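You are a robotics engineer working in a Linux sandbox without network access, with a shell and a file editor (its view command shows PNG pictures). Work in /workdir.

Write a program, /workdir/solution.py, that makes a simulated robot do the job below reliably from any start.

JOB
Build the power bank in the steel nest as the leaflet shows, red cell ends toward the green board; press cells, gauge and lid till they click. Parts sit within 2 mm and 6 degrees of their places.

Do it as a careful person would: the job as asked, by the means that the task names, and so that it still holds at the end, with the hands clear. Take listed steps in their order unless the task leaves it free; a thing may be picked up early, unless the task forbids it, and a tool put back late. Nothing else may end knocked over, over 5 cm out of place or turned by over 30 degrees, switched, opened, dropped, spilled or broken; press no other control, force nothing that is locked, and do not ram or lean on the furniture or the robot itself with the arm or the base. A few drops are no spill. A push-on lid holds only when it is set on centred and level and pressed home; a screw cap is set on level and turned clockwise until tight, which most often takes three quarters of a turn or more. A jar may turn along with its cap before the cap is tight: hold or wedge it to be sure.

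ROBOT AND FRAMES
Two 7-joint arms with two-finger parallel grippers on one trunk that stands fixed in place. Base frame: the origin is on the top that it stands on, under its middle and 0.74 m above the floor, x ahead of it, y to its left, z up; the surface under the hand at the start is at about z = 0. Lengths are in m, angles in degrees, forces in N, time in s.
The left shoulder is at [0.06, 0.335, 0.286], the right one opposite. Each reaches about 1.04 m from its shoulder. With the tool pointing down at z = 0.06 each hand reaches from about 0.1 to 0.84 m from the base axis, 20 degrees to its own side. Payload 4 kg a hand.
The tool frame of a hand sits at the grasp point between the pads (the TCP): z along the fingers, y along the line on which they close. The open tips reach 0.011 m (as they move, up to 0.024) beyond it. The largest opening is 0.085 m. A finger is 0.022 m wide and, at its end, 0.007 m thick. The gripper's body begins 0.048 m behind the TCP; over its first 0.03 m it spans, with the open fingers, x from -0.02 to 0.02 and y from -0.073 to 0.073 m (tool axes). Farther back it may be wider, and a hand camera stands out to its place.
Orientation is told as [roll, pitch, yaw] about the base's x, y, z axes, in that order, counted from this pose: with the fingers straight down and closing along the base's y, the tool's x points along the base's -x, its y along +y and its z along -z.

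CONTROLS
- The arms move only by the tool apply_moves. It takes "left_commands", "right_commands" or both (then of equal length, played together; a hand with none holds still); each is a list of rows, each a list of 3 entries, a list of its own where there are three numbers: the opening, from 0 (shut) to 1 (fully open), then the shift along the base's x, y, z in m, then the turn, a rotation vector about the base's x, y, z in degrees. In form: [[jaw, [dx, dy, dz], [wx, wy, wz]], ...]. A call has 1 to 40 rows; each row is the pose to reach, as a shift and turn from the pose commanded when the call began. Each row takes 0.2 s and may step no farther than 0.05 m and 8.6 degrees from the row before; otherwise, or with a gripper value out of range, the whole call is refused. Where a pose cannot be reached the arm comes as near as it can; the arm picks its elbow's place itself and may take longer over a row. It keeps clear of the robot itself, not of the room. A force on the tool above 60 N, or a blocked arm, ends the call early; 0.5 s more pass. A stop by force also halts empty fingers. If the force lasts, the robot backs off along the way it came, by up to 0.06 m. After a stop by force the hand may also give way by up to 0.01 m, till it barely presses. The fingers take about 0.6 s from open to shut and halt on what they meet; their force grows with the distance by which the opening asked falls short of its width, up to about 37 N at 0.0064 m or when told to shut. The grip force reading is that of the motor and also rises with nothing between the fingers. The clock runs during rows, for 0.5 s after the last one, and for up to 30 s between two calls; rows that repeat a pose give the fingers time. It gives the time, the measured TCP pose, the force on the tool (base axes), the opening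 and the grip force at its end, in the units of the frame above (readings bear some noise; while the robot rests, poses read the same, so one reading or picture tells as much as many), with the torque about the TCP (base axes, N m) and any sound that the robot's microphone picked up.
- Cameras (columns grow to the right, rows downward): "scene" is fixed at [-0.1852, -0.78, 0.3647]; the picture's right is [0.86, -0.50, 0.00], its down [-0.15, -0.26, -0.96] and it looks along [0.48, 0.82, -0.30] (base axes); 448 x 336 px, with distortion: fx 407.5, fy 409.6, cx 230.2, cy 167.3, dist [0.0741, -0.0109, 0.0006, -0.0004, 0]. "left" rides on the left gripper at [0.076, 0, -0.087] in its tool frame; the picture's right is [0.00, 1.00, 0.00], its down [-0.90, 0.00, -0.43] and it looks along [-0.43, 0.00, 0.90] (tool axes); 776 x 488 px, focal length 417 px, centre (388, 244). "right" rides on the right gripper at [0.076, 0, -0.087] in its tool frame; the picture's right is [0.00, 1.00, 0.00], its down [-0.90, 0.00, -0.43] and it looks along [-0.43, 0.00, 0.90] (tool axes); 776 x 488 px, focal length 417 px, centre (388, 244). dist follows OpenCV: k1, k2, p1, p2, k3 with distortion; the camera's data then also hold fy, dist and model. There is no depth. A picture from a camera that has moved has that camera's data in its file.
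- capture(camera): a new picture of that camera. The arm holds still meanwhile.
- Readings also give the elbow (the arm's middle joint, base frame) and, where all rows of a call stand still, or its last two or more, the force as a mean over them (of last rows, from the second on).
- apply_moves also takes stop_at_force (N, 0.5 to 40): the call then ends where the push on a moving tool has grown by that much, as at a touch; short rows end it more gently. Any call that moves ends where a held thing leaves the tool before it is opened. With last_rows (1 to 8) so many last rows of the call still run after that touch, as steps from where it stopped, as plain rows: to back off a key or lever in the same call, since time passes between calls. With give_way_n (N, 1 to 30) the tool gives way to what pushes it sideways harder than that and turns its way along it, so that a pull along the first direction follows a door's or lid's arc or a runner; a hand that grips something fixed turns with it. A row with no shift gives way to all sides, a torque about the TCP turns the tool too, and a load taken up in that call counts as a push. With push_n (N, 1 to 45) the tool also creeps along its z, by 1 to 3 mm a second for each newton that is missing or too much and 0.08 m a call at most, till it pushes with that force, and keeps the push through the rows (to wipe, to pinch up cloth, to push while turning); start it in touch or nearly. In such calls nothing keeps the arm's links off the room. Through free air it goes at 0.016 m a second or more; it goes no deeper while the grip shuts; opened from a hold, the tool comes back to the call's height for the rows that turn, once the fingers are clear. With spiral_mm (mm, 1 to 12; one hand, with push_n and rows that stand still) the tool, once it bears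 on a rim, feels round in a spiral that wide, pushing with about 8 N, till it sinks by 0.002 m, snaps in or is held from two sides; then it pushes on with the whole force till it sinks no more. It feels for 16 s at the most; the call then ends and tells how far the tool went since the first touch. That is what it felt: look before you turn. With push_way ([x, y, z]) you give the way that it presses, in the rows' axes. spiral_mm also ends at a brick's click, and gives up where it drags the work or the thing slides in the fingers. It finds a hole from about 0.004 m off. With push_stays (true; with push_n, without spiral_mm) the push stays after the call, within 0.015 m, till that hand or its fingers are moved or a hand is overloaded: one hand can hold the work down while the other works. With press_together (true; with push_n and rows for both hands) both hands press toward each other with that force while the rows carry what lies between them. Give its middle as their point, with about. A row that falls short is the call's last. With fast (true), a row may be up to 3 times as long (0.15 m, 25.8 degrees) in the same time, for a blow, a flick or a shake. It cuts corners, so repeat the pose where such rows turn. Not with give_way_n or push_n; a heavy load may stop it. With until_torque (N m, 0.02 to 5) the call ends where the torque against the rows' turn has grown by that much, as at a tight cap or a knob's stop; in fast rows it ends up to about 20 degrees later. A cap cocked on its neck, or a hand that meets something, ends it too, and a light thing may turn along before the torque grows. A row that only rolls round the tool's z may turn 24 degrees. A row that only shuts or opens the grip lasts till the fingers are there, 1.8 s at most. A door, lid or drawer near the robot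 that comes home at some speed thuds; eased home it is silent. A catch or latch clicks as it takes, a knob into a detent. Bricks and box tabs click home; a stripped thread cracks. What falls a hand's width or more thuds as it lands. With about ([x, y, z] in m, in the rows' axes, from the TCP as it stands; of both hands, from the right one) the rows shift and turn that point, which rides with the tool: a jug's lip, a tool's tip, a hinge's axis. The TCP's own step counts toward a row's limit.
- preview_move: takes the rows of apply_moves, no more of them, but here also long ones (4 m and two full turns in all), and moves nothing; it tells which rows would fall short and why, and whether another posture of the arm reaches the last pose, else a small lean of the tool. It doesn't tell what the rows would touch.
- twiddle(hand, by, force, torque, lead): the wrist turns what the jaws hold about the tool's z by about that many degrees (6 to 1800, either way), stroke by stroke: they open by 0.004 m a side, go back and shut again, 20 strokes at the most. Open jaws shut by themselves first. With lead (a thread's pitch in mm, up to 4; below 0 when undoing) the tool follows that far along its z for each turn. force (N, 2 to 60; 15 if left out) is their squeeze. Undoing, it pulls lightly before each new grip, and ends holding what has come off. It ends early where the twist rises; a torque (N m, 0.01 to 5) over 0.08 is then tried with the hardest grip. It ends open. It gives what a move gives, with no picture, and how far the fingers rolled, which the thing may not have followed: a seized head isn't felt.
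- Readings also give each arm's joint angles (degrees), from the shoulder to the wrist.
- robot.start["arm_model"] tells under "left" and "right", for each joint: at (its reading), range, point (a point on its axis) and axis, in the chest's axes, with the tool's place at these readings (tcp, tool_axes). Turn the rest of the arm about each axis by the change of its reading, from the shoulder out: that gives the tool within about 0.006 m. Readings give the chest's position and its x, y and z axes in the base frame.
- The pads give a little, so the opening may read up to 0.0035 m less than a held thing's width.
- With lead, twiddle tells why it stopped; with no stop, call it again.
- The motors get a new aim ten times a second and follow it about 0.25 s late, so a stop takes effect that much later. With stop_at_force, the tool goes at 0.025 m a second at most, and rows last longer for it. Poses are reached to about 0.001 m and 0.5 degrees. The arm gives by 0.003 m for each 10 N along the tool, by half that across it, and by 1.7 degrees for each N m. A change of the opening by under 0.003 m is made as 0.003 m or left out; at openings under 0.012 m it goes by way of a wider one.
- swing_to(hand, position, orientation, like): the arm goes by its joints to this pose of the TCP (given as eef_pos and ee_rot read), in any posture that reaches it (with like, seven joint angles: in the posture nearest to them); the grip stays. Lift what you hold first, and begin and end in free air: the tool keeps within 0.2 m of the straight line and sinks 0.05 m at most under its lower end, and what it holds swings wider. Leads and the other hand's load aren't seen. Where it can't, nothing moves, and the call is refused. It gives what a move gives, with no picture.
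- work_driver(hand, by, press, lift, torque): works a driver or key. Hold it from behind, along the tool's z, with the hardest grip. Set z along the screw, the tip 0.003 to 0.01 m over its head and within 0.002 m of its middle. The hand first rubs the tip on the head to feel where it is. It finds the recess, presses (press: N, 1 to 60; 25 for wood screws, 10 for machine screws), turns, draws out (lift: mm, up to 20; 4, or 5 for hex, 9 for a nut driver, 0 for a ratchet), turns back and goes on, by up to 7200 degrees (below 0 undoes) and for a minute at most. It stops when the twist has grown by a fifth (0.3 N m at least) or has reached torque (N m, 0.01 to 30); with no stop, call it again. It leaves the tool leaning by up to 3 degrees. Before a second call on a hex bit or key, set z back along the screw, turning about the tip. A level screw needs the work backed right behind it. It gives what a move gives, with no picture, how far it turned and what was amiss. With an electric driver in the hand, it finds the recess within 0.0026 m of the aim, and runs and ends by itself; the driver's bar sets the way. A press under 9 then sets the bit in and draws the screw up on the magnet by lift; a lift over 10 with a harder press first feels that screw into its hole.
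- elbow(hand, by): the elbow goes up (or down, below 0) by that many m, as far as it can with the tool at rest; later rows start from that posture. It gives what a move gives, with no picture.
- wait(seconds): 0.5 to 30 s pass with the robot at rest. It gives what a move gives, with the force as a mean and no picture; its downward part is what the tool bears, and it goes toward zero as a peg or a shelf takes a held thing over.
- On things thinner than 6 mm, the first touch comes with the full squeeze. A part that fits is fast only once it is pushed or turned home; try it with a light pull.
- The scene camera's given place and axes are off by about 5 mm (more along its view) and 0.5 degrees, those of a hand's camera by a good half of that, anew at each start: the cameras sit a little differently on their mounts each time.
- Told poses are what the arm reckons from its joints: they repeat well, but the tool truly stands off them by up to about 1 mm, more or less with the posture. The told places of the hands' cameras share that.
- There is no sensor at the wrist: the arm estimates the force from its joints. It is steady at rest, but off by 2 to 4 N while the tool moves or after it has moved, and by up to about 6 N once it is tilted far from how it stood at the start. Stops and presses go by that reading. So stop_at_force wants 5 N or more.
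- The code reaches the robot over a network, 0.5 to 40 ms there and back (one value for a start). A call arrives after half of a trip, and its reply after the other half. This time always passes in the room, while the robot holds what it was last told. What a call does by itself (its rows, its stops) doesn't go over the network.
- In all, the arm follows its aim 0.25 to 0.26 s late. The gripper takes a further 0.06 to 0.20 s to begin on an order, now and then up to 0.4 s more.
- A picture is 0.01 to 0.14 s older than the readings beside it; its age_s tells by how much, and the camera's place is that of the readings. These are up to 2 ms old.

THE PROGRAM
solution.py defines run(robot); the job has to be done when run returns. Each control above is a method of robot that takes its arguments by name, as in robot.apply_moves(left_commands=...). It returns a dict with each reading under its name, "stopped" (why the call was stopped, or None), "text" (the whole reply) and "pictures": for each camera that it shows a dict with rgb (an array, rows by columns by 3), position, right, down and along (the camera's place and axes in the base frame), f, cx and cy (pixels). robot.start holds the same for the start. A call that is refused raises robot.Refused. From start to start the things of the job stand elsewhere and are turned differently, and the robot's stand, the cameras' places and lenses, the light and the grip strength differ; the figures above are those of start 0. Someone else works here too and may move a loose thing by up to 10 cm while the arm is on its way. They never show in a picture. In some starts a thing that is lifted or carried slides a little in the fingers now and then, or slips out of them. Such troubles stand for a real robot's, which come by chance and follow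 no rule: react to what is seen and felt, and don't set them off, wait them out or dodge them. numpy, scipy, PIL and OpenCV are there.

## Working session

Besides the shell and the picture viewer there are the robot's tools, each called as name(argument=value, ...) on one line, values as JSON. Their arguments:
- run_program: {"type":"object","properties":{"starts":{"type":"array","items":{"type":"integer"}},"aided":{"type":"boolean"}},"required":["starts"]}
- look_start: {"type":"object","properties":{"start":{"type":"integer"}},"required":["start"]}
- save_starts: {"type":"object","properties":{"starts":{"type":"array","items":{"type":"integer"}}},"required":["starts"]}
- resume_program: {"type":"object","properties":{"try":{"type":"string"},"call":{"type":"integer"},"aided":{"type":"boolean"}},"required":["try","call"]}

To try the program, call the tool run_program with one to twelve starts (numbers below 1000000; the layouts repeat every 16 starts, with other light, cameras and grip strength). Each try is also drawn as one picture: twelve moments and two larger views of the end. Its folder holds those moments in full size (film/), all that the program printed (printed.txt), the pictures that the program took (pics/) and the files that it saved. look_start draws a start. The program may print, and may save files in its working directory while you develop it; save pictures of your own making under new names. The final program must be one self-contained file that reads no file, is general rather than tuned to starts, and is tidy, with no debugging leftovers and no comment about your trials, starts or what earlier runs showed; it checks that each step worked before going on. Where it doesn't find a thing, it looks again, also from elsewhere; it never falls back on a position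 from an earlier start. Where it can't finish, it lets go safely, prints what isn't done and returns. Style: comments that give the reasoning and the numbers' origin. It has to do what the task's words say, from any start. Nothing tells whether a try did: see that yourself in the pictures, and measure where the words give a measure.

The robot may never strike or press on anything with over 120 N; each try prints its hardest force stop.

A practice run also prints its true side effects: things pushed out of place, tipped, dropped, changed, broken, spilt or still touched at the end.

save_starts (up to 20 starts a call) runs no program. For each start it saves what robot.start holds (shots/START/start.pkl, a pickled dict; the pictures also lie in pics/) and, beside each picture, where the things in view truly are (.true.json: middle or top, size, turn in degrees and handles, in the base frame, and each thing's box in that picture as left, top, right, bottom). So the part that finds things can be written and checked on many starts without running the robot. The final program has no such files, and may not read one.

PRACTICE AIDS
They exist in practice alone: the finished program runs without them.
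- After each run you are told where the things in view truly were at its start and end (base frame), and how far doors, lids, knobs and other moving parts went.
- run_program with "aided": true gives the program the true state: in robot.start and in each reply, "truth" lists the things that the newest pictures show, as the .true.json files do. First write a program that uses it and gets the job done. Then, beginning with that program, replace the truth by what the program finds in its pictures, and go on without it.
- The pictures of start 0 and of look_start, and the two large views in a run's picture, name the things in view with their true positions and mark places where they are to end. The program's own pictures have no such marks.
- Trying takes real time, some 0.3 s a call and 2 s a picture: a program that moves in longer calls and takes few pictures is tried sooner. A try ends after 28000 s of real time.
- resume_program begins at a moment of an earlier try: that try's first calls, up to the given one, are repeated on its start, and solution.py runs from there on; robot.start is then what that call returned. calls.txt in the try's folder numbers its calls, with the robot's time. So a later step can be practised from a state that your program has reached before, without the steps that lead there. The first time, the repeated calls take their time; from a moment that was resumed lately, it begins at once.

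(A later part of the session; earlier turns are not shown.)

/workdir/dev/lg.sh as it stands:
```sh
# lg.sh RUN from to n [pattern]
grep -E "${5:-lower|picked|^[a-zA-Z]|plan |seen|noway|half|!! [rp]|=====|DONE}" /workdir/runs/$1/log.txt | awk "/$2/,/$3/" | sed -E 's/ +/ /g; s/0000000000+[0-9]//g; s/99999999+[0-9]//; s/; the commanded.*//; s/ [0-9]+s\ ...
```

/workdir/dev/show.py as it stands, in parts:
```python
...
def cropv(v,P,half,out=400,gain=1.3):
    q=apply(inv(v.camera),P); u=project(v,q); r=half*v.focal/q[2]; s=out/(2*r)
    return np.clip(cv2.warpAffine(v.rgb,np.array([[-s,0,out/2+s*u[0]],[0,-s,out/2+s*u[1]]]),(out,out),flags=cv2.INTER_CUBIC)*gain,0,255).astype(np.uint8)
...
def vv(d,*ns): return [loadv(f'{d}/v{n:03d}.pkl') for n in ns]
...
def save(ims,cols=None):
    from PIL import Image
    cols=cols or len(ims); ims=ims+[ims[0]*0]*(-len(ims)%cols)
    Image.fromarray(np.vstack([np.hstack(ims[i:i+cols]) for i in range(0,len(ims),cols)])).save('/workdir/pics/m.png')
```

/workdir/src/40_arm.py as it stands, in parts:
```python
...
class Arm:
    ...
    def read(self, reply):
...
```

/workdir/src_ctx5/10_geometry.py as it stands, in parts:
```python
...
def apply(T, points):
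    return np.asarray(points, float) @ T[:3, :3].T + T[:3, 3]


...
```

```bash
cd /workdir; wc -l runs/036_start25/log.txt; bash dev/lg.sh 036_start25 'shell' 'zzzz' 60
```

```text
190 runs/036_start25/log.txt
[25 v6] ===== shell
[31 v8] seen shell at [431.8 -77.9 8.4]  right true-est [-0.8 -0.1 -0.7] yaw -90.0 tilt 0
[31 v8] plan right w 50 pen 0 open 64 yaw -90 tilt 0 stage None
[41 v9] lower {f5, s5} short 0.07 F [1.6 1.8 1.1] 
[43 v9] picked 50.0 -0.8
[52 v10] lower {f4} short 0.52 F [3.1 4. 1.9] 
[60 v12] seen shell at [305.3 -64. 16.1]  right true-est [-0.3 0. -0.3] yaw -90.0 tilt 0
[60 v12] DONE shell
[60 v12] ===== black plate
[71 v15] seen black plate at [373.8 -10.9 11.1]  right true-est [-0.8 -0.1 -1.1] yaw -173.0 tilt 90
[71 v15] plan right w 44.7 G pen 29.3 open 58.7 yaw 18 tilt 0 stage [232.34 -83.29 11.04]
[81 v16] lower {f5, s5} short 0.22 F [2.7 0.3 1.2] 
[91 v16] lower {f5, s1} short 3.02 lags [-0.4 -0.7 -0.6 -0.6 0.2 1.2 2.1 3. ] F [ 2.8 -0.2 5.8] 
[93 v16] picked 45.1 -2.6
[102 v17] lower {f3, s4} short 0.0 F [1.3 2.2 1.2] 
[109 v17] lower {f2.4, s0.7} short 3.9 lags [-0.2 -0.4 0.3 -0.3 0.4 1.1] F [1.6 1.3 2.6] 
[118 v19] seen black plate at [232.4 -83. 11.4]  right true-est [-0.4 -1. -1.4] yaw 149.0 tilt 90
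[118 v19] plan right w 44.7 G pen 23.8 open 58.7 yaw 0 tilt 55 stage [392.37 -63.52 17.81]
[129 v20] lower {f5, s5} short -0.09 F [4.5 3.7 3. ] 
[139 v20] lower {f5, s1} short 3.01 lags [-0.2 -0.2 -0.4 -0.5 0.2 1.2 2.1 3. ] F [4.3 4.6 6.8] 
[141 v20] picked 45.1 -31.2
[149 v21] lower {f3, s4} short 0.06 F [ 0.6 -2.1 1.5] 
[156 v21] lower {f2.4, s0.7} short 4.66 lags [ 0.5 -0. -0.4 0.4 0.8 1.5] F [ 0.2 -1.1 2.1] 
[165 v23] seen black plate at [393.8 -63.3 17.2]  right true-est [-0.8 0.3 -0.2] yaw -180.0 tilt 180
[165 v23] plan right w 3 pen 0 open 17 yaw -90 tilt 0 stage None
[175 v24] lower {f5, s5} short -0.31 F [1. 0.3 1.2] 
[177 v24] picked 3.2 -1.5
[191 v25] lower {f4} short 0.94 F [2.2 2.8 3.2] 
[199 v27] seen black plate at [305.9 23.9 28.8]  right true-est [-0.9 0.1 -0.8] yaw -90.0 tilt 173
[209 v27] lower (8,) {s2, 'until': 'snap'} short 26.11 F [2.7 0.4 4.5] 
[216 v29] seen black plate at [306.4 24.1 28. ]  right true-est [-1.4 -0.1 0. ] yaw -90.0 tilt 174
[226 v29] lower (8,) {s2, 'until': 'snap'} short 26.0 F [ 3.5 -0.4 3.3] 
[233 v31] seen black plate at [306.3 24.2 27.9]  right true-est [-1.3 -0.2 -0.9] yaw -90.0 tilt 174
[242 v31] lower (8,) {s2, 'until': 'snap'} short 26.22 F [2.1 1.1 4.7] 
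[249 v33] seen black plate at [305.9 24.1 28.2]  right true-est [-0.9 -0.1 -0.2] yaw -90.0 tilt 179
[249 v33] plan right w 3 pen 0 open 17 yaw 0 tilt 0 stage [392.37 -63.52 18.61]
[259 v34] lower {f5, s5} short -0.37 F [1. 0.4 1.4] 
[261 v34] picked 3.2 -1.4
[269 v35] lower {f3, s4} short 8.32 F [4.9 1.8 3. ] 
[273 v35] lower {f2.4, s0.7} short 15.43 lags [0.6 1. 1.7] F [4.4 1.6 4.8] 
black plate: the nest isn't where it was
[293 v41] seen black plate at [396. -64.7 19.7]  right true-est [-3. -1.3 7.3] yaw -153.0 tilt 165
[293 v41] plan right w 3 pen 0 open 17 yaw -60 tilt 13 stage None
[304 v42] lower {f5, s5} short -0.13 F [3.3 2.1 1.8] 
[306 v42] picked 4.7 0.6
[319 v44] lower {f3, s4} short 5.24 F [2.8 0.5 4.1] 
[322 v44] lower {f2.4, s0.7} short 12.05 lags [0.7 1.2] F [2.9 0.7 5. ] 
black plate: the nest isn't where it was
[342 v50] seen black plate at [394.6 -67.8 21.6]  right true-est [-0.6 0.8 4.4] yaw -147.0 tilt 165
[342 v50] plan right w 3 pen 0 open 17 yaw -57 tilt 21 stage None
[353 v51] lower {f5, s5} short -0.22 F [4.6 0.5 0.9] 
[355 v51] picked 4.7 1.7
black plate: the nest isn't where it was
black plate: the nest isn't where it was
black plate: the nest isn't where it was
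black plate: the nest isn't where it was
black plate: the nest isn't where it was
black plate: the nest isn't where it was
[423 v70] lower {f3, s4} short 0.38 F [2.4 0.4 1. ] 
[431 v70] lower {f2.4, s0.7} short 4.28 lags [-0.3 0.4 -0.1 -0.3 0.4 0.9 1.6] F [ 2.3 -0.1 4.7] 
```

View /workdir/runs/036_start25/film.png

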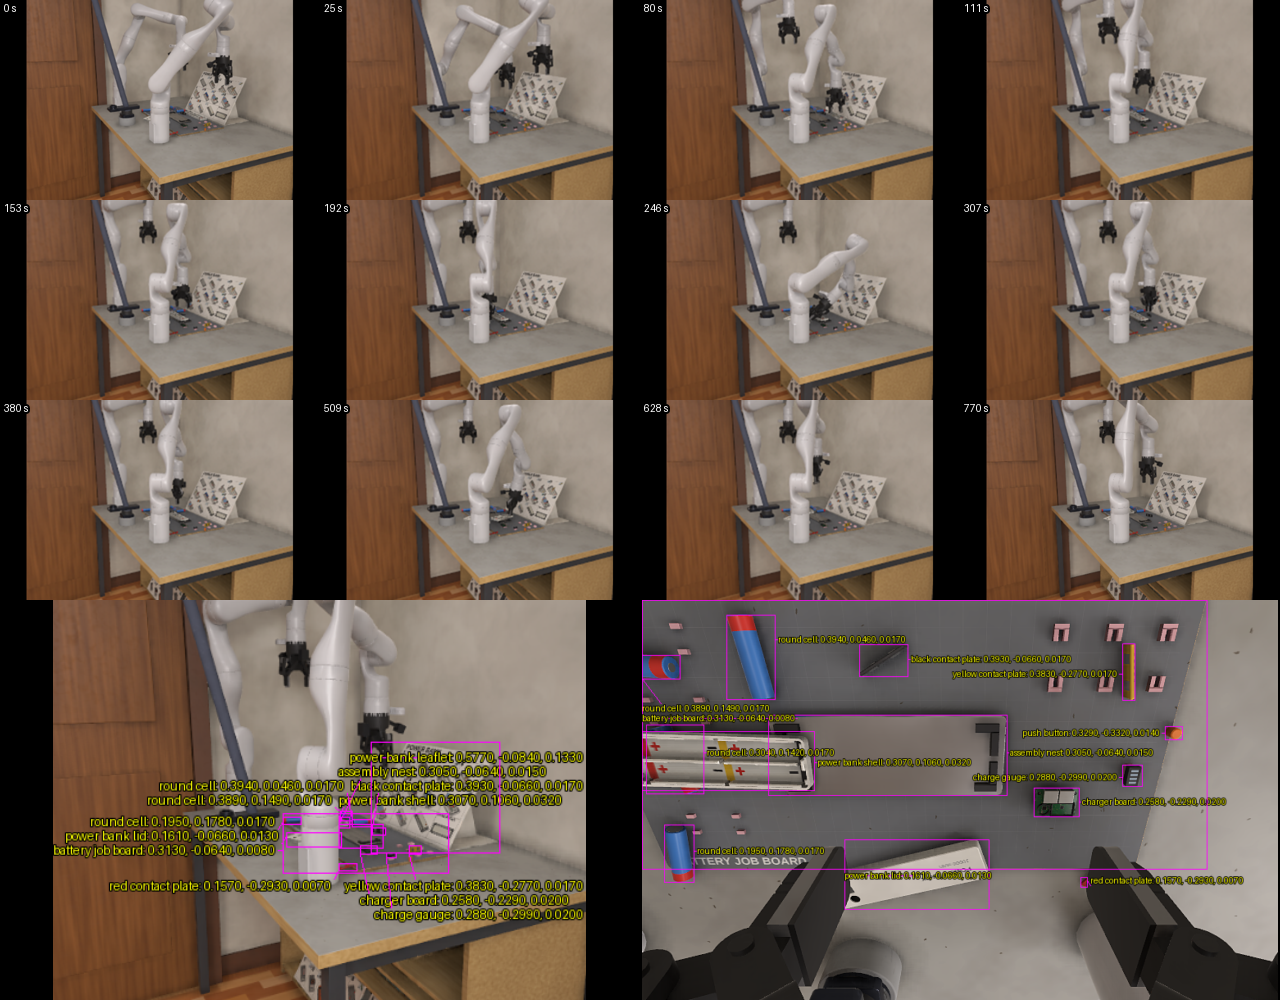

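```bash
cd /workdir; cat dev/show.py; cat src/40_arm.py; sed -n 1,70p src/25_kinds.py
```

```text
exec(open('/workdir/dev/lib.py').read()); exec(source(99))
import time,types
np.set_printoptions(precision=2,suppress=True,linewidth=170)
KINDS={k.name:k for k in LOOSE+[NEST,BOARD,TABLE,LEAFLET,STAND]}
def loadv(f,mount=None):
    v=View.__new__(View); v.__dict__.update(pickle.load(open(f,'rb'))); v.rgb=v.rgb.astype(np.float32)
    v.arm=types.SimpleNamespace(mount=v.mount if mount is None else mount,side=v.side)
    h=getattr(v,'held',None); v.load=None if h is None else Load(KINDS[h[0]],h[1],h[2]); return v
def loadrun(d):
    vs=[loadv(f) for f in sorted(glob.glob(d+'/v[0-9]*.pkl'))]
    last={v.side:v.mount for v in vs}
    for v in vs: v.arm.mount=last[v.side]
    return vs
def cropv(v,P,half,out=400,gain=1.3):
    q=apply(inv(v.camera),P); u=project(v,q); r=half*v.focal/q[2]; s=out/(2*r)
    return np.clip(cv2.warpAffine(v.rgb,np.array([[-s,0,out/2+s*u[0]],[0,-s,out/2+s*u[1]]]),(out,out),flags=cv2.INTER_CUBIC)*gain,0,255).astype(np.uint8)
NAMES={'power bank shell':'shell','black contact plate':'black plate','yellow contact plate':'yellow plate','red contact plate':'red plate','charger board':'charger board','push button':'button','round cell':'cell','charge gauge':'gauge','power bank lid':'lid','assembly nest':'nest','battery job board':'job board'}
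def truth(start):
    out=[]
    for f in glob.glob(f'/workdir/shots/{start%16}/pics/*.true.json'):
        d=json.load(open(f)); d=d if isinstance(d,list) else d.get('things',d)
        for t in d:
            n=NAMES.get(t['name']); p=1000*np.array(t.get('centre',(0,0,0)))
            if n and not any(o[0]==n and norm(o[1]-p)<3 for o in out): out.append((n,p,(t.get('yaw'),t.get('tilt'))))
    return out
def centre(t): return apply(t.T,(t.kind.model.low+t.kind.model.high)/2)
def world_of(d):
    s=pickle.load(open(d+'/world.pkl','rb')); w=World(); w.board=w.add(BOARD,s['board']); w.add(TABLE,s['board']); w.add(LEAFLET,s['board']); w.nest=w.add(NEST,s['nest']); return w,s['first']
def state(f):
    s=pickle.load(open(f,'rb')); w=World(); w.things=[Thing(KINDS[n],T) for n,T,b,c in s['things']]
    for t,(n,T,b,c) in zip(w.things,s['things']):
        t.credit=c; t.base=None if b is None else w.things[b]
        if t.base is not None: t.seat=inv(t.base.T)@t.T if t.kind not in(SHELL,CHARGER) else pose(Z*8) if t.kind is SHELL else pose((74,0,11.7))
        if t.kind is NEST: w.nest=t
        if t.kind is BOARD: w.board=t
        if t.kind is STAND: w.stand=t
    return w
def vv(d,*ns): return [loadv(f'{d}/v{n:03d}.pkl') for n in ns]
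def edgeim(fit,k,P,half,out=400,gain=1.0):
    e=fit.edges[k]; v=e.view; m=fit._moved(fit.x)[k]; gap,q=e.match(m,0.8); im=cropv(v,P,half,out,gain).copy()
    c=apply(inv(v.camera),P); u=project(v,c); s=out/(2*half*v.focal/c[2])
    for p,f,cr in zip(e.pixels+m[:,None]*e.across,q,e.crease):
        cv2.circle(im,tuple(int(x) for x in out/2-s*(p-u)),1 if cr else 2,(0,255,0) if f>0.5 else (255,255,0) if f>0.2 else (0,120,255),-1)
    return im
def save(ims,cols=None):
    from PIL import Image
    cols=cols or len(ims); ims=ims+[ims[0]*0]*(-len(ims)%cols)
    Image.fromarray(np.vstack([np.hstack(ims[i:i+cols]) for i in range(0,len(ims),cols)])).save('/workdir/pics/m.png')


# ---------------------------------------------------------------------- arms

STIFFNESS = 2.2  # N for each mm that the tool is held back from its aim, as read while pressing


class Trouble(Exception):
    """A step didn't go as planned; it may be tried again."""


class Refusal(Trouble):
    """The robot wouldn't make a move; it hasn't stirred."""


class DeadEnd(Exception):
    """All that could be tried has failed."""


class Load:
    """A part between the pads: its pose in the tool's frame and its width there.

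    rest is the turn in which it is to be put down, if it can't go to its seat in this grip.
    """

    def __init__(self, kind, T, width, rest=None):
        self.kind, self.T, self.width, self.rest = kind, T, width, rest


class View:
    """A picture with the pose of its camera and of the fingers and the load that hide part of it."""

    def __init__(self, picture, arm):
        self.rgb = picture["rgb"].astype(np.float32)
        self.centre = np.array([picture["cx"], picture["cy"]]) - 0.5  # to pixel indices
        self.focal = picture["f"]
        self.arm, self.tool, self.opening, self.load = arm, arm.tool, arm.opening, arm.load

    @property
    def camera(self):
        return self.tool @ self.arm.mount

    def fingers(self, mount=None):
        return [(FINGER, inv(self.arm.mount if mount is None else mount) @ T) for T in finger_poses(self.opening)]

    def hand(self, but=()):
        held = [] if self.load is None or self.load in but else [self.load]
        return self.fingers() + [(load.kind.model, inv(self.arm.mount) @ load.T) for load in held]


class Arm:
    """One arm: its readings, its kinematics and the calls that move it."""

    def __init__(self, robot, side):
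        self.robot, self.side = robot, side
        model = robot.start["arm_model"][side]
        chest = pose(1000 * np.array(robot.start["chest position"]), np.array(robot.start["chest axes"]).T)
        self.pivots = apply(chest, 1000 * np.array(model["point"]))
        self.axes = unit(np.array(model["axis"]) @ chest[:3, :3].T)
        self.first_joints, self.limits = np.array(model["at"]), np.array(model["range"])
        self.first_tool = chest @ pose(1000 * np.array(model["tcp"]), np.array(model["tool_axes"]).T)
        self.shoulder = self.pivots[1]
        self.heard = ""
        self.read(robot.start)
        self.aim, self.jaw = self.tool, FULLY_OPEN  # what has been commanded
        self.load = None
        self.shunned = []  # poses that have just failed, so that another way is tried next
        self.mount, self.open_views = CAMERA_MOUNT, []
        self.calibrate(View(robot.start["pictures"][side], self))

    def read(self, reply):
        def reading(name):
            return np.array(reply[f"{self.side}_{name}"], float)

        self.tool = pose(1000 * reading("eef_pos"),
                         Rotation.from_euler("xyz", reading("ee_rot"), degrees=True).as_matrix() @ FINGERS_DOWN)
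        self.opening = min(1000 * float(reading("opening")), FULLY_OPEN)
        self.force, self.joints = reading("contact_force"), reading("joint angles")
        self.heard += str(reply.get("heard") or "")

    def look(self):
        view = View(self.robot.capture(camera=self.side)["pictures"][self.side], self)
        self.calibrate(view)
        return view

    def calibrate(self, view):
        """Finds how the camera really sits (some mm and 0.2 degrees off) from the open fingers.

        The first five pictures are used together, as each shows the fingers against another ground.
        Along the view it may be 10 mm off, more than one fit can bridge, so several are begun.
        """
        def fitted(start):
            fit = Fit(lambda x: [(v, *finger, []) for v in self.open_views for finger in v.fingers(nudged(start, x))],
                      [2.5] * 3 + [0.18] * 3, reaches=(24, 5, 3), search=900)
            return fit.score, nudged(start, fit.x)

        if view.opening > FULLY_OPEN - 0.5 and len(self.open_views) < 5:
            self.open_views.append(view)
            self.mount = max((fitted(CAMERA_MOUNT @ pose(Z * z)) for z in range(-12, 13, 4)), key=lambda f: f[0])[1]

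    def forward(self, joints):
        """The tool's pose, and a point on each joint's axis with its direction."""
        T, pivots, axes = np.eye(4), [], []
        for pivot, axis, angle in zip(self.pivots, self.axes, joints - self.first_joints):
            pivots.append(T[:3, :3] @ pivot + T[:3, 3])
            axes.append(T[:3, :3] @ axis)
            step = turn(axis * angle)
            step[:3, 3] = pivot - step[:3, :3] @ pivot
            T = T @ step
        return T @ self.first_tool, np.array(pivots), np.array(axes)

    def solve(self, goal, joints):
        """The joint angles near these for a pose, or None. The third, which swivels the elbow, is kept."""
        for _ in range(25):
            T, pivots, axes = self.forward(joints)
            error = change_between(T, goal)
            if np.abs(error).max() < 0.3:
                # The elbow mustn't be stretched or folded right up, nor the wrist straight.
                bent = 15 < joints[3] < self.limits[3, 1] - 2 and 10 < joints[5] < self.limits[5, 1] - 4
                return joints if bent else None
            slopes = np.vstack([np.radians(np.cross(axes, T[:3, 3] - pivots)).T, axes.T]) * [1, 1, 0, 1, 1, 1, 1]
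            step = slopes.T @ np.linalg.solve(slopes @ slopes.T + 1e-3 * np.eye(6), error)
            joints = joints + step / max(1, np.abs(step[:6]).max() / 25)
        return None

    def posture(self, goal):
        """Joint angles for a pose, with 12 degrees to spare in each roll; None if there are none.

        The elbow is straight up, unless the wrist can only take the pose with it a little to one side.
        """
        upper, fore = norm(np.diff(self.pivots[1::2], axis=0))
        span = norm(apply(goal @ inv(self.first_tool), self.pivots[5]) - self.shoulder)
        if -0.81 < (span ** 2 - upper ** 2 - fore ** 2) / (2 * upper * fore) < 0.97:  # cosines of the elbow's range
            bearing = heading(goal[:3, 3] - self.shoulder) * self.axes[0, 2]
            for swivel in (0, 30, -30):
                joints = self.solve(goal, np.array([bearing, 25, swivel, 95, 0, 60, 0]))
                if joints is not None and (np.abs(wrapped(joints)[::2]) < self.limits[::2, 1] - 12).all():
                    return wrapped(joints)
        return None

    def balls(self, joints):
        """The middles of balls of 55 mm radius that cover the hand, its camera and the arm beyond its column."""
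        tool, pivots, _ = self.forward(joints)
        chain = [pivots[1], pivots[3], pivots[5], tool[:3, 3]]
        return np.vstack([np.linspace(a, b, 7)[1:] for a, b in zip(chain, chain[1:])]
                         + [apply(tool, [(60, 0, -105), (0, 35, -50), (0, -35, -50)])])[1:]

    def order(self, control, aim, touching, **arguments):
        """Makes a call that moves the tool to a pose, and checks that it got there unless it is meant to touch."""
        try:
            reply = control(**arguments)
        except self.robot.Refused as refusal:
            raise Refusal(f"a move was refused ({refusal})")
        self.read(reply)
        if reply["stopped"] or (not touching and np.abs(change_between(aim, self.tool)).max() > 5):
            self.aim = self.tool
            raise Trouble(reply["stopped"] or f"the {self.side} arm fell short of its aim")
        self.aim = aim

    def swing(self, goal, joints, halvings=3):
        """A long move by the joints. Along straight rows the elbow would drift sideways, and could meet a wall.

        The tool has to keep near the straight line in one swing, so a wide one is made in halves.
        """
        angles = Rotation.from_matrix(goal[:3, :3] @ FINGERS_DOWN).as_euler("xyz", degrees=True)
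        try:
            self.order(self.robot.swing_to, goal, False, hand=self.side, position=(goal[:3, 3] / 1000).tolist(),
                       orientation=angles.tolist(), like=joints.tolist())
        except Refusal:
            if not halvings:
                raise
            middle = (self.joints + joints) / 2
            self.swing(self.forward(middle)[0], middle, halvings - 1)
            self.swing(goal, joints, halvings - 1)

    def follow(self, poses, touching=False):
        """Runs through the poses, one a row.

        The rows count from the commanded pose, which isn't told. In free air the arm lands within
        about 0.3 mm of it, so a part of each miss corrects the reckoning, and all of a large one.
        """
        jaw = float(np.clip(self.jaw / FULLY_OPEN, 0, 1))
        rows = [[jaw, (c[:3] / 1000).tolist(), c[3:].tolist()] for c in (change_between(self.aim, T) for T in poses)]
        self.order(self.robot.apply_moves, poses[-1], touching, **{self.side + "_commands": rows})
        if not touching:
            self.aim = nudged(self.aim, 0.3 * change_between(self.aim, self.tool))

    def move(self, goal, step=12.0, touching=False):
        """A short straight move. Two rows at rest let the arm, which lags, come to a stand."""
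        change = change_between(self.aim, goal)
        count = int(max(norm(change[:3]) / step, norm(change[3:]) / 5)) + 1
        self.follow([nudged(self.aim, change * k / count) for k in range(1, count)] + [goal] * 3, touching)

    def set_jaw(self, opening):
        """The fingers take 0.6 s and may start 0.6 s late, so they get six rows."""
        self.jaw = min(opening, FULLY_OPEN)
        self.follow([self.aim] * 6, touching=True)

    def lower(self, goal, force=3.5, step=2.5, until=""):
        """Goes to a pose in short steps till it is held back with about that force (N) or that sound is heard.

        How far the tool lags behind its aim tells a touch more finely than the force reading, which is
        off by some N; but what it lags in free air, up to 1.5 mm, doesn't count. Afterwards the push is
        taken off. Returns how far from the goal the tool stopped.
        """
        way, unloaded = unit((goal - self.aim)[:3, 3]), self.force
        start = self.aim = shifted(self.aim, way * np.clip((self.tool - self.aim)[:3, 3] @ way, -1.5, 1.5))
        change = change_between(start, goal)
        count = int(norm(change[:3]) / step) + 1
        for k in range(1, count + 1):
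            self.move(nudged(start, change * k / count), step=1.3, touching=True)
            lag = (self.aim - self.tool)[:3, 3] @ way
            if max(STIFFNESS * lag, (unloaded - self.force) @ way - 4) > force or (until and until in self.heard):
                break
        short = (goal - self.tool)[:3, 3] @ way
        if lag > 0.8:
            self.move(shifted(self.aim, -way * (lag - 0.4)), step=4, touching=True)
        return short

    def holds(self):
        """Empty fingers reach the opening that was asked, which is 3 mm or more under a part's width."""
        return self.load is not None and self.jaw + 1.3 < self.opening < self.load.width + 3


# --------------------------------------------------------------------- parts

LOW_FALL = 11.0  # mm: as far as a corner of the pads can stand out beyond a part; it does no harm


class Grip:
    """A hold on a part: the tool's pose in the part's frame and the width between the pads."""

    def __init__(self, tips, width, tilt=0.0, penalty=0.0, grounded=False):
        """tips is a frame midway between the fingertips, which come down its z and close along its y.

        A grounded grip is made with the tips on whatever the part lies on.
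        """
        self.tool = tips @ turn(Y * tilt) @ pose(Z * tip_reach(width), FINGERS_DOWN)
        self.width, self.penalty, self.grounded = width, penalty, grounded


def grips(yaw, width, heights, offsets=(0,), tilts=(0,)):
    """Holds from above with the camera on either side. Later heights, offsets and tilts are second choices."""
    return [Grip(turn(Z * yaw) @ pose((offset, 0, height)) @ turn(Z * side), width, tilt,
                 2 * i + (j + 1) // 2 * 2 + 4 * (k > 0))
            for i, height in enumerate(heights) for j, offset in enumerate(offsets)
            for k, tilt in enumerate(tilts) for side in (0, 180)]


class Kind:
    """A sort of thing: its shape, how it shows and lies, and how it is handled.

    colour: that of the patch by which it is found.
    rests: the turns in which it can lie; the first is the right way up.
    twins, axis: the turns that leave it the same; any turn about the axis does.
    holds: the grips with which it is fitted.
    pinches: (axis, width) of the ways in which it can be taken to turn it over or to give it room.
    drop: how far above its seat it may be let go and still be led there by slot, pins or rim.
    fall: the same for the bare board, without its toppling.
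    top: the point on it that is pressed; clicks: whether it has a catch.
    plain: the share of its edges that it shows at least where it lies in the open.
    """

    def __init__(self, name, solids, step=1.0, colour=None, rests=((0, 0, 0),), twins=(), axis=None,
                 holds=(), pinches=(), drop=1.0, fall=LOW_FALL, top=None, clicks=False, plain=0.5, count=1):
        self.name, self.model, self.colour = name, Model(solids, step), colour
        self.patch = np.vstack([s[0] for s in solids if s[1] == colour] or [self.model.corners])
        self.patch = self.patch[ConvexHull(self.patch).vertices]
        self.rests, self.twins = [turn(r) for r in rests], [np.eye(4)] + [turn(t) for t in twins]
        self.axis, self.holds, self.pinches = axis, holds, pinches
        self.drop, self.fall, self.top, self.clicks, self.plain, self.count = drop, fall, top, clicks, plain, count

    def alike(self, T):
        """The poses that put the part in the same place as T."""
        poses = []
        for P in (T @ twin for twin in self.twins):
            up, side = P[2, :3], X if self.axis is Z else Z
            if self.axis is None:
                poses.append(P)
            elif abs(up @ self.axis) > 0.8:
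                poses += [P @ turn(self.axis * a) for a in range(0, 360, 15)]
            else:  # rolled by more than 16 degrees, a grip would put one finger on the floor
                level = np.degrees(np.arctan2(np.cross(side, up) @ self.axis, side @ up))
                poses += [P @ turn(self.axis * (level + a)) for a in (0, -8, 8, -16, 16)]
        return poses

    def lean(self, T):
        """How far from the right way up the part is at this pose."""
        if self.axis is X:
            return abs(90 - angle_between(T[2, :3], X))
        return min(angle_between((T @ twin)[2, :3], Z) for twin in self.twins)
```

```bash
cd /workdir; sed -n 70,140p src/25_kinds.py; cat src/20_models.py | sed -n 1,138p
```

```text
    def difference(self, A, B):
        """The distance and the least angle between two poses of the part."""
        turns = [inv(A) @ B @ twin for twin in self.twins]
        angles = [norm(turn_of(T)) if self.axis is None else angle_between(self.axis, T[:3, :3] @ self.axis)
                  for T in turns]
        return norm(A[:3, 3] - B[:3, 3]), min(angles)


# Tip heights: the pads ride up off a part unless they cover about 4 mm of it, and they have to
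# stay above the rim, the ribs and the parts that are already in. The shell and the lid are taken
# low down, a cell 2 mm under its axis, the charger board by its edges, which stand out over its
# pedestal. The gauge's pads go between the USB sockets and the red plate, so 1.35 mm off its middle.
SHELL = Kind("shell", shell_solids(), 2, "white", holds=grips(0, 50, (2.5, 5), (0, -20, 20, -45, 45), (0, -8, 8)),
             top=(0, 0, 11.2))
LID = Kind("lid", lid_solids(), 2, "white", holds=grips(0, 50, (2.5, 4, 5.5), (0, -20, 20, -45, 45, -60, 60)),
           drop=3.0, top=(0, 0, 11.9), clicks=True)
PLATES = {colour: Kind(colour + " plate", plate_solids(colour), 1, colour,
                       rests=[Y * a for a in (0, 90, 62)] + [X * 90], twins=[X * 180, Y * 180, Z * 180],
                       holds=grips(90, 3, (2.5, 3.8), (0, -4, 4, -12, 12)),
                       pinches=[(Y, 44.7), (X, 3), (Z, 2 * PLATE_HALF_HEIGHT)], drop=3.5, fall=0,
                       top=(0, 0, PLATE_HALF_HEIGHT)) for colour in SLOTS}
CELL = Kind("cell", cell_solids(), 1.5, "blue", rests=[Y * a for a in (0, 90, -90)], axis=X,
            holds=grips(0, 2 * CELL_RADIUS, (-2.2,), (0, -10, 10), (0, -10, 10)),
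            pinches=[(Y, 2 * CELL_RADIUS), (X, 65)], drop=13.0, top=(0, 0, CELL_RADIUS), clicks=True, count=4)
CHARGER = Kind("charger board", charger_solids(), 1, "green", rests=[Y * a for a in (0, 90, 180)],
               holds=grips(0, 29.66, (2.2,), (11.5,)) + grips(0, 41.9, (-2.4,), (0, 3)),
               pinches=[(Y, 41.9), (X, 30.9)], drop=3.3, top=(6, 0, 7.85), plain=0.35)
GAUGE = Kind("gauge", gauge_solids(), 0.8, "black", rests=[Y * a for a in (0, 90, 180)] + [X * 90], twins=[Z * 180],
             holds=grips(0, 20, (3.2,), (-1.35,)), pinches=[(Y, 20), (X, 12), (Z, 8)],
             drop=2.8, top=(0, 0, 8), clicks=True)
BUTTON = Kind("button", button_solids(), 0.8, "orange", rests=[Y * 0, Y * 90], twins=[Y * 180], axis=Z,
              holds=grips(90, 10, (0.8,), (2.5,)), pinches=[(Y, 10), (Z, 2 * BUTTON_HALF_HEIGHT)], drop=1.6, plain=0.45)
LOOSE = [SHELL, LID, CELL, CHARGER, PLATES["red"], PLATES["yellow"], BUTTON, PLATES["black"], GAUGE]

NEST = Kind("nest", nest_solids(), 2, twins=[Z * 180])
BOARD = Kind("job board", board_solids(), 3)
TABLE = Kind("table", [(box((-900, 900), (-600, 420), (-30, 0)), "ground")], 500)  # in the board's frame
# The leaflet's sheet leans back by 30 degrees from its front edge; the hands keep out of all that is under it.
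SHEET = Kind("sheet", [(apply(pose(Z * 6.3) @ turn(X * 60), box((-210, 210), (0, 300), (-4, 0))), "white")], 6)
LEAFLET = Kind("leaflet", [(np.vstack([box((-214, 214), (-1, 230), (0, 6.3)), box((-214, 214), (149, 230), (268,))]),
                            "hand")], 8)
# In the base frame: the arms' columns (50 mm, and the 22 mm that the robot keeps from them), and the
# post between them with its foot and its bracket.
STAND = Kind("stand", [(prism(circle(72, (60, y), 12), 0, 430), "hand") for y in (-335, 335)]
             + [(prism(circle(52, corners=12), 0, 88), "hand"), (box((-60, 75), (-27, 27), (86, 110)), "hand"),
                (box((-60, 25), (-25, 25), (110, 700)), "hand")], 8)


class Thing:
    def __init__(self, kind, T):
        self.kind, self.T = kind, T
        self.base = self.seat = None  # what it has been fitted to, and its proper pose there
        self.credit = 0.0  # how well it was seen, less what has gone wrong with it
        self.laid = False  # whether the robot has put it there, and so knows which way round it is

    @property
    def body(self):
        return self.kind.model, self.T

    @property
    def corners(self):
        return apply(self.T, self.kind.model.corners)


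# -------------------------------------------------------------------- models
# All sizes were measured by fitting these shapes to close pictures from several sides; they are
# good to about 0.1 mm. The long axis of the shell is x, with +x at the charger board's end.

# Typical RGB values; only their ratios matter. "hand" hides things without having edges to match.
COLOURS = dict(ground=(100, 100, 98), steel=(125, 120, 112), white=(190, 188, 176), black=(35, 35, 35),
               red=(165, 40, 35), yellow=(185, 145, 28), orange=(210, 105, 30), blue=(42, 95, 165),
               green=(35, 95, 45), pink=(190, 130, 135), metal=(170, 166, 156), bar=(150, 172, 188),
               tin=(100, 100, 100), slate=(60, 62, 64), pad=(85, 85, 85), hand=(0, 0, 0))

SLOTS = dict(black=-87.95, yellow=-17.58, red=52.78)  # x of the plates' slots, in the leaflet's order
LANE = 11.0  # y of the cells' axes
FLOOR, RIM = 2.0, 11.5  # heights in the shell
BOARD_TOP = 8.0
CELL_RADIUS = 9.06
PLATE_HALF_HEIGHT = 8.45
BUTTON_HALF_HEIGHT = 5.95
RING_AT, SOCKET_AT = (-7.5, 12.33), (-7.5, -6.95)  # on the charger board
SIGNS = list(itertools.product((-1, 1), repeat=2))


def paint(outline, z):
    return prism(outline, z - 0.003, z + 0.003)


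def chamfered(xs, ys, low, high, by):
    return np.vstack([box(xs, ys, (low, high - by)), box((xs[0] + by, xs[1] - by), (ys[0] + by, ys[1] - by), (high,))])


def shell_solids():
    outline = rounded(95, 25, 5)
    white = wall(outline, rounded(93, 23, 3), 1.9, RIM) + [loft((rounded(94, 24, 4), 0), (outline, 1.9))]
    gap = 1.78  # half of a slot's width
    for xs in ((SLOTS["black"] + gap, SLOTS["yellow"] - gap), (SLOTS["yellow"] + gap, SLOTS["red"] - gap),
               (SLOTS["red"] + gap, 57.5)):
        white += [chamfered(xs, ys, FLOOR, 11.2, 1) for ys in ((-1.54, 1.54), (20.45, 23.5), (-23.5, -20.45))]
    for side in (-1, 1):
        pin = (84, side * 18.2)
        white += [prism(circle(2.7, (x, side * 18.2), 12), FLOOR, 11.7) for x in (63.1, 84)]
        white.append(loft((circle(1.45, pin, 12), 11.7), (circle(1.45, pin, 12), 15.5), (circle(0.5, pin, 12), 16.5)))
        white.append(chamfered(sorted((side * 89.9, side * 93)), (-5, 5), FLOOR, 13.5, 0.8))
    solids = [(s, "white") for s in white] + [(prism(rounded(94, 24, 5), 0.1, FLOOR), "white", False)]
    solids += [(paint(rounded(3.5, 23, 0, (x, 0)), FLOOR), colour) for colour, x in SLOTS.items()]
    for y in (-LANE, LANE):
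        solids += [(paint(rounded(4, 1.05, 0, (x, y)), FLOOR), "black") for x in (-77.7, -7.4)]
        solids += [(paint(rounded(*half, 0, (x, y)), FLOOR), "red")
                   for x in (-27.8, 42.6) for half in ((4, 1.05), (1.05, 4))]
    return solids


def nest_solids():
    end = np.vstack([box((95.4, 103.4), (3.35, 25.35), (8, 11.5)), box((96.9, 103.4), (3.35, 25.35), (13,))])
    side = np.vstack([box((81.4, 103.4), (25.35, 33.35), (8, 11.5)), box((81.4, 103.4), (26.85, 33.35), (13,))])
    return [(prism(rounded(110.3, 40.3, 5), 0, 8), "steel")] + [
        (block * [*s, 1], "black") for s in SIGNS for block in (end, side)]


def lid_solids():
    outline = rounded(95, 25, 5)
    return [(loft((outline, 0), (outline, 10.9), (rounded(94.7, 24.7, 4.7), 11.9)), "white"),
            (paint(circle(5.9, (66.5, 12.3)), 11.9), "black"), (paint(rounded(4.7, 8.75, 0, (66.5, -7)), 11.9), "black")]


def charger_solids():
    solids = [(prism(rounded(15.45, 20.95, 1.5, pieces=2), 0, 1.6), "green")]
    for side in (-1, 1):
        solids += [(box((2, 15.3), (side * 0.55, side * 14.83), (1.6, 7.85)), "metal"),
                   (paint(circle(1.73, (10, side * 18.2), 12), 1.6), "tin")]
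    black = wall(circle(6.9, RING_AT, 16), circle(5.54, RING_AT, 16), 1.6, 4.4)
    black += wall(rounded(7.9, 11.85, 0, SOCKET_AT), rounded(6.36, 10.35, 0, SOCKET_AT), 1.6, 3.05)
    return solids + [(s, "black") for s in black]


def gauge_solids():
    return [(prism(rounded(6, 10, 0.8, pieces=1), 0, 8), "black")] + [
        (paint(rounded(3.32, 1.13, 0, (0, y)), 8), "bar") for y in (-6, -2, 2, 6)]


def button_solids():
    h = BUTTON_HALF_HEIGHT
    return [(loft((circle(3.55), -h), (circle(5), 1.1 - h), (circle(5), h - 1.1), (circle(3.55), h)), "orange")]


def plate_solids(colour):
    h, face, rim = PLATE_HALF_HEIGHT, rounded(1.5, 22.35, 0.7, pieces=1), rounded(0.8, 21.65)
    return [(loft((rim, -h), (face, 0.7 - h), (face, h - 0.7), (rim, h)), colour)] + [
        (loft(*[(rounded(half, 4.1, 0, (0, y)), z) for half, z in ((1.5, -5.6), (2, -2.8), (2, 2.8), (1.5, 5.6))]),
         "tin") for y in (-LANE, LANE)]


def cell_solids():
    body, end = circle(CELL_RADIUS, corners=32), circle(CELL_RADIUS - 0.66, corners=32)
    return [(loft((end, -32.5), (body, -31.84), (body, 21.3))[:, [2, 0, 1]], "blue"),
            (loft((body, 21.3), (body, 31.84), (end, 32.5))[:, [2, 0, 1]], "red")]


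def board_solids():
    """The job board with its holders; x is to the right and y toward the leaflet."""
    holders = [(8, 4, 4.5, (x, y + side)) for x in (-219, -171) for y in (-84, -24, 36, 96) for side in (-10, 10)]
    holders += [(12.5, 14, 9, (x, y)) for x in (150, 195, 240) for y in (57.3, 98.7)]
    holders += [(28, 18, 8, (165, -55)), (8, 16, 8, (235, -25))]
    return [(prism(rounded(270, 145, 4, pieces=2), 0, BOARD_TOP), "slate")] + [
        (prism(rounded(a / 2, b / 2, 0, at), BOARD_TOP, BOARD_TOP + h), "pink") for a, b, h, at in holders]


# One finger: y is 0 at the pad's face and z is 0 at its tip. Behind the pad come its links.
PAD = np.array([(-11, -37.46), (-11, -3.86), (-9.58, -1.43), (-7.28, 0),
                (7.28, 0), (9.58, -1.43), (11, -3.86), (11, -37.46)])
PAD_SOLIDS = [(prism(PAD, 0.13, 1.61)[:, [0, 2, 1]], "black"), (prism(PAD, 1.61, 7.63)[:, [0, 2, 1]], "pad")]
LINKS = [np.vstack([box((-7.5, 7.5), (7.5, 13.5), (-7,)), box((-8, 8), (7.5, 17), (-30,))]),
         np.vstack([box((-19, 19), (4, 24), (-39, -60)), box((-19, 19), (10, 20), (-34,)),
                    box((-10, 10), (38,), (-50, -60))])]
FINGER = Model(PAD_SOLIDS + [(link, "hand", False) for link in LINKS])  # as the camera sees it
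FINGER_BULK = Model([(prism(PAD, 0.13, 7.63)[:, [0, 2, 1]], "pad")] + [(link, "hand") for link in LINKS], 1.5)
FULLY_OPEN = 85.3
FINGERS_DOWN = np.diag([-1.0, 1.0, -1.0])  # the tool's axes at the orientation [0, 0, 0]
# The camera in the tool frame, from the task's figures; its columns are right, down and along.
CAMERA_MOUNT = pose((76.31, -0.08, -87.07), np.array([(0, 1, 0), (-0.90254, 0, -0.4306), (-0.4306, 0, 0.90254)]).T)
# The gripper's body (the task's figures, then generously), the wrist and the camera's housing.
HAND_BULK = Model([(corners, "hand") for corners in (
    box((-20, 20), (-73, 73), (-48, -78)), prism(rounded(40, 62, 25, pieces=2), -78, -140),
    prism(circle(50, corners=12), -140, -350), apply(CAMERA_MOUNT, box((-24, 24), (-24, 24), (2, -28))),
    box((30, 85), (-24, 24), (-100, -150)))], 8)


def tip_reach(opening):
    """How far the tips stand beyond the TCP: 11 mm when open, more as their 57.5 mm links swing in."""
    return np.sqrt(57.5 ** 2 - (37 - (FULLY_OPEN - opening) / 2) ** 2) - 33


def finger_poses(opening):
    return [turn(Z * a) @ pose((0, opening / 2, tip_reach(opening))) for a in (0, 180)]


def hand_bulk(tool, opening):
    return [(FINGER_BULK, tool @ T) for T in finger_poses(opening)] + [(HAND_BULK, tool)]
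```

```bash
cd /workdir; export OMP_NUM_THREADS=1; cat > /tmp/a.py <<'E'
exec(open('/workdir/dev/show.py').read())
d='/workdir/runs/036_start25'
P=np.array([305,24,28.])
vs=vv(d,25,26,27,33,34,35)
ims=[cropv(v,P if i not in(5,) else apply(v.tool,(0,0,10)),45 if i<5 else 90,420) for i,v in enumerate(vs)]
save(ims,3)
E
python3 /tmp/a.py; grep -n "" runs/036_start25/log.txt | sed -n 30,62p | cut -c1-210
```

```text
30:[71 v15 45s] plan right w 44.7 G pen 29.3 open 58.7 yaw 18 tilt 0 stage [232.34 -83.29  11.04]
31:[74 v16 45s]    last look 0.79 [ 0.04  0.2   0.4   0.25 -0.56  0.03]
32:[81 v16 45s]    lower () {'force': 5, 'step': 5} short 0.22 F [2.7 0.3 1.2] 
33:[91 v16 45s]    lower () {'force': 5, 'step': 1} short 3.02 lags [-0.4 -0.7 -0.6 -0.6  0.2  1.2  2.1  3. ] F [ 2.8 -0.2  5.8] 
34:[93 v16 45s] picked 45.199999999999996 -2.6
35:[97 v17 45s]    load 8 0.86 [-0.14  0.01  0.13 -0.29  0.73  0.14] 0.19 
36:[97 v17 46s]    load 30 0.86 [-0.15  0.    0.14 -0.43  0.94  0.07] 0.3 true-est [ 0.2 -0.2  1. ] yaw -38.0 tilt 90
37:[102 v17 46s]    lower () {'force': 3, 'step': 4} short 0.0 F [1.3 2.2 1.2] 
38:[109 v17 46s]    lower () {'force': 2.4, 'step': 0.7} short 3.9 lags [-0.2 -0.4  0.3 -0.3  0.4  1.1] F [1.6 1.3 2.6] 
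39:[118 v19 46s]    ref nest 0.81 [-0.05  0.1   0.19  0.04  0.23 -0.06]
40:[118 v19 47s]    ref shell 0.89 [-0.11 -0.07  0.04 -0.03 -0.05 -0.04]
41:[118 v19 47s]    fits 1 [(728, 0.81, 95)]
42:[118 v19 49s]    fits 21 [(728, 0.81, 85), (728, 0.8, 84), (728, 0.81, 85), (728, 0.8, 84), (724, 0.8, 94)]
43:[118 v19 49s] seen black plate at [232.4 -83.   11.4] in nest [ 19.22 -73.01   2.99] [ 69.2 -69.4  69.2] right true-est [-0.4 -1.  -1.4] yaw 149.0 tilt 90
44:[118 v19 53s] plan right w 44.7 G pen 23.8 open 58.7 yaw 0 tilt 55 stage [392.37 -63.52  17.81]
45:[122 v20 53s]    last look 0.76 [ 0.53 -0.18  0.12  0.25  0.09  0.12]
46:[129 v20 53s]    lower () {'force': 5, 'step': 5} short -0.09 F [4.5 3.7 3. ] 
47:[139 v20 53s]    lower () {'force': 5, 'step': 1} short 3.01 lags [-0.2 -0.2 -0.4 -0.5  0.2  1.2  2.1  3. ] F [4.3 4.6 6.8] 
48:[141 v20 53s] picked 45.199999999999996 -31.2
49:[145 v21 54s]    load 8 0.78 [ 0.21  0.02  0.15 -0.79 -0.1   0.63] 0.17 
50:[145 v21 54s]    load 30 0.78 [ 0.2   0.02  0.17 -1.   -0.24  0.64] 0.25 true-est [ 0.2 -0.3  1.4] yaw 180.0 tilt 178
51:[149 v21 54s]    lower () {'force': 3, 'step': 4} short 0.06 F [ 0.6 -2.1  1.5] 
52:[156 v21 54s]    lower () {'force': 2.4, 'step': 0.7} short 4.66 lags [ 0.5 -0.  -0.4  0.4  0.8  1.5] F [ 0.2 -1.1  2.1] 
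53:[165 v23 54s]    ref nest 0.78 [ 0.34  0.26 -0.07 -0.01 -0.01  0.05]
54:[165 v23 54s]    ref shell 0.0 [0. 0. 0. 0. 0. 0.]
55:[165 v23 54s]    fits 1 [(305, 0.56, 179)]
56:[165 v23 55s]    fits 22 [(305, 0.56, 1), (305, 0.56, 1)]
57:[165 v23 56s] seen black plate at [393.8 -63.3  17.2] in nest [-0.52 87.98  8.83] [-127.6  126.9   -0. ] right true-est [-0.8  0.3 -0.2] yaw -180.0 tilt 180
58:[165 v23 56s] plan right w 3  pen 0 open 17 yaw -90 tilt 0 stage None
59:[168 v24 56s]    last look 0.44 [ 0.03  0.03  0.06 -0.1   0.01  0.07]
60:[175 v24 56s]    lower () {'force': 5, 'step': 5} short -0.31 F [1.  0.3 1.2] 
61:[177 v24 56s] picked 3.2 -1.5
62:[181 v25 56s]    load 8 0.46 [ 0.25  0.01  0.04  0.11 -0.13 -0.22] 0.26 
```

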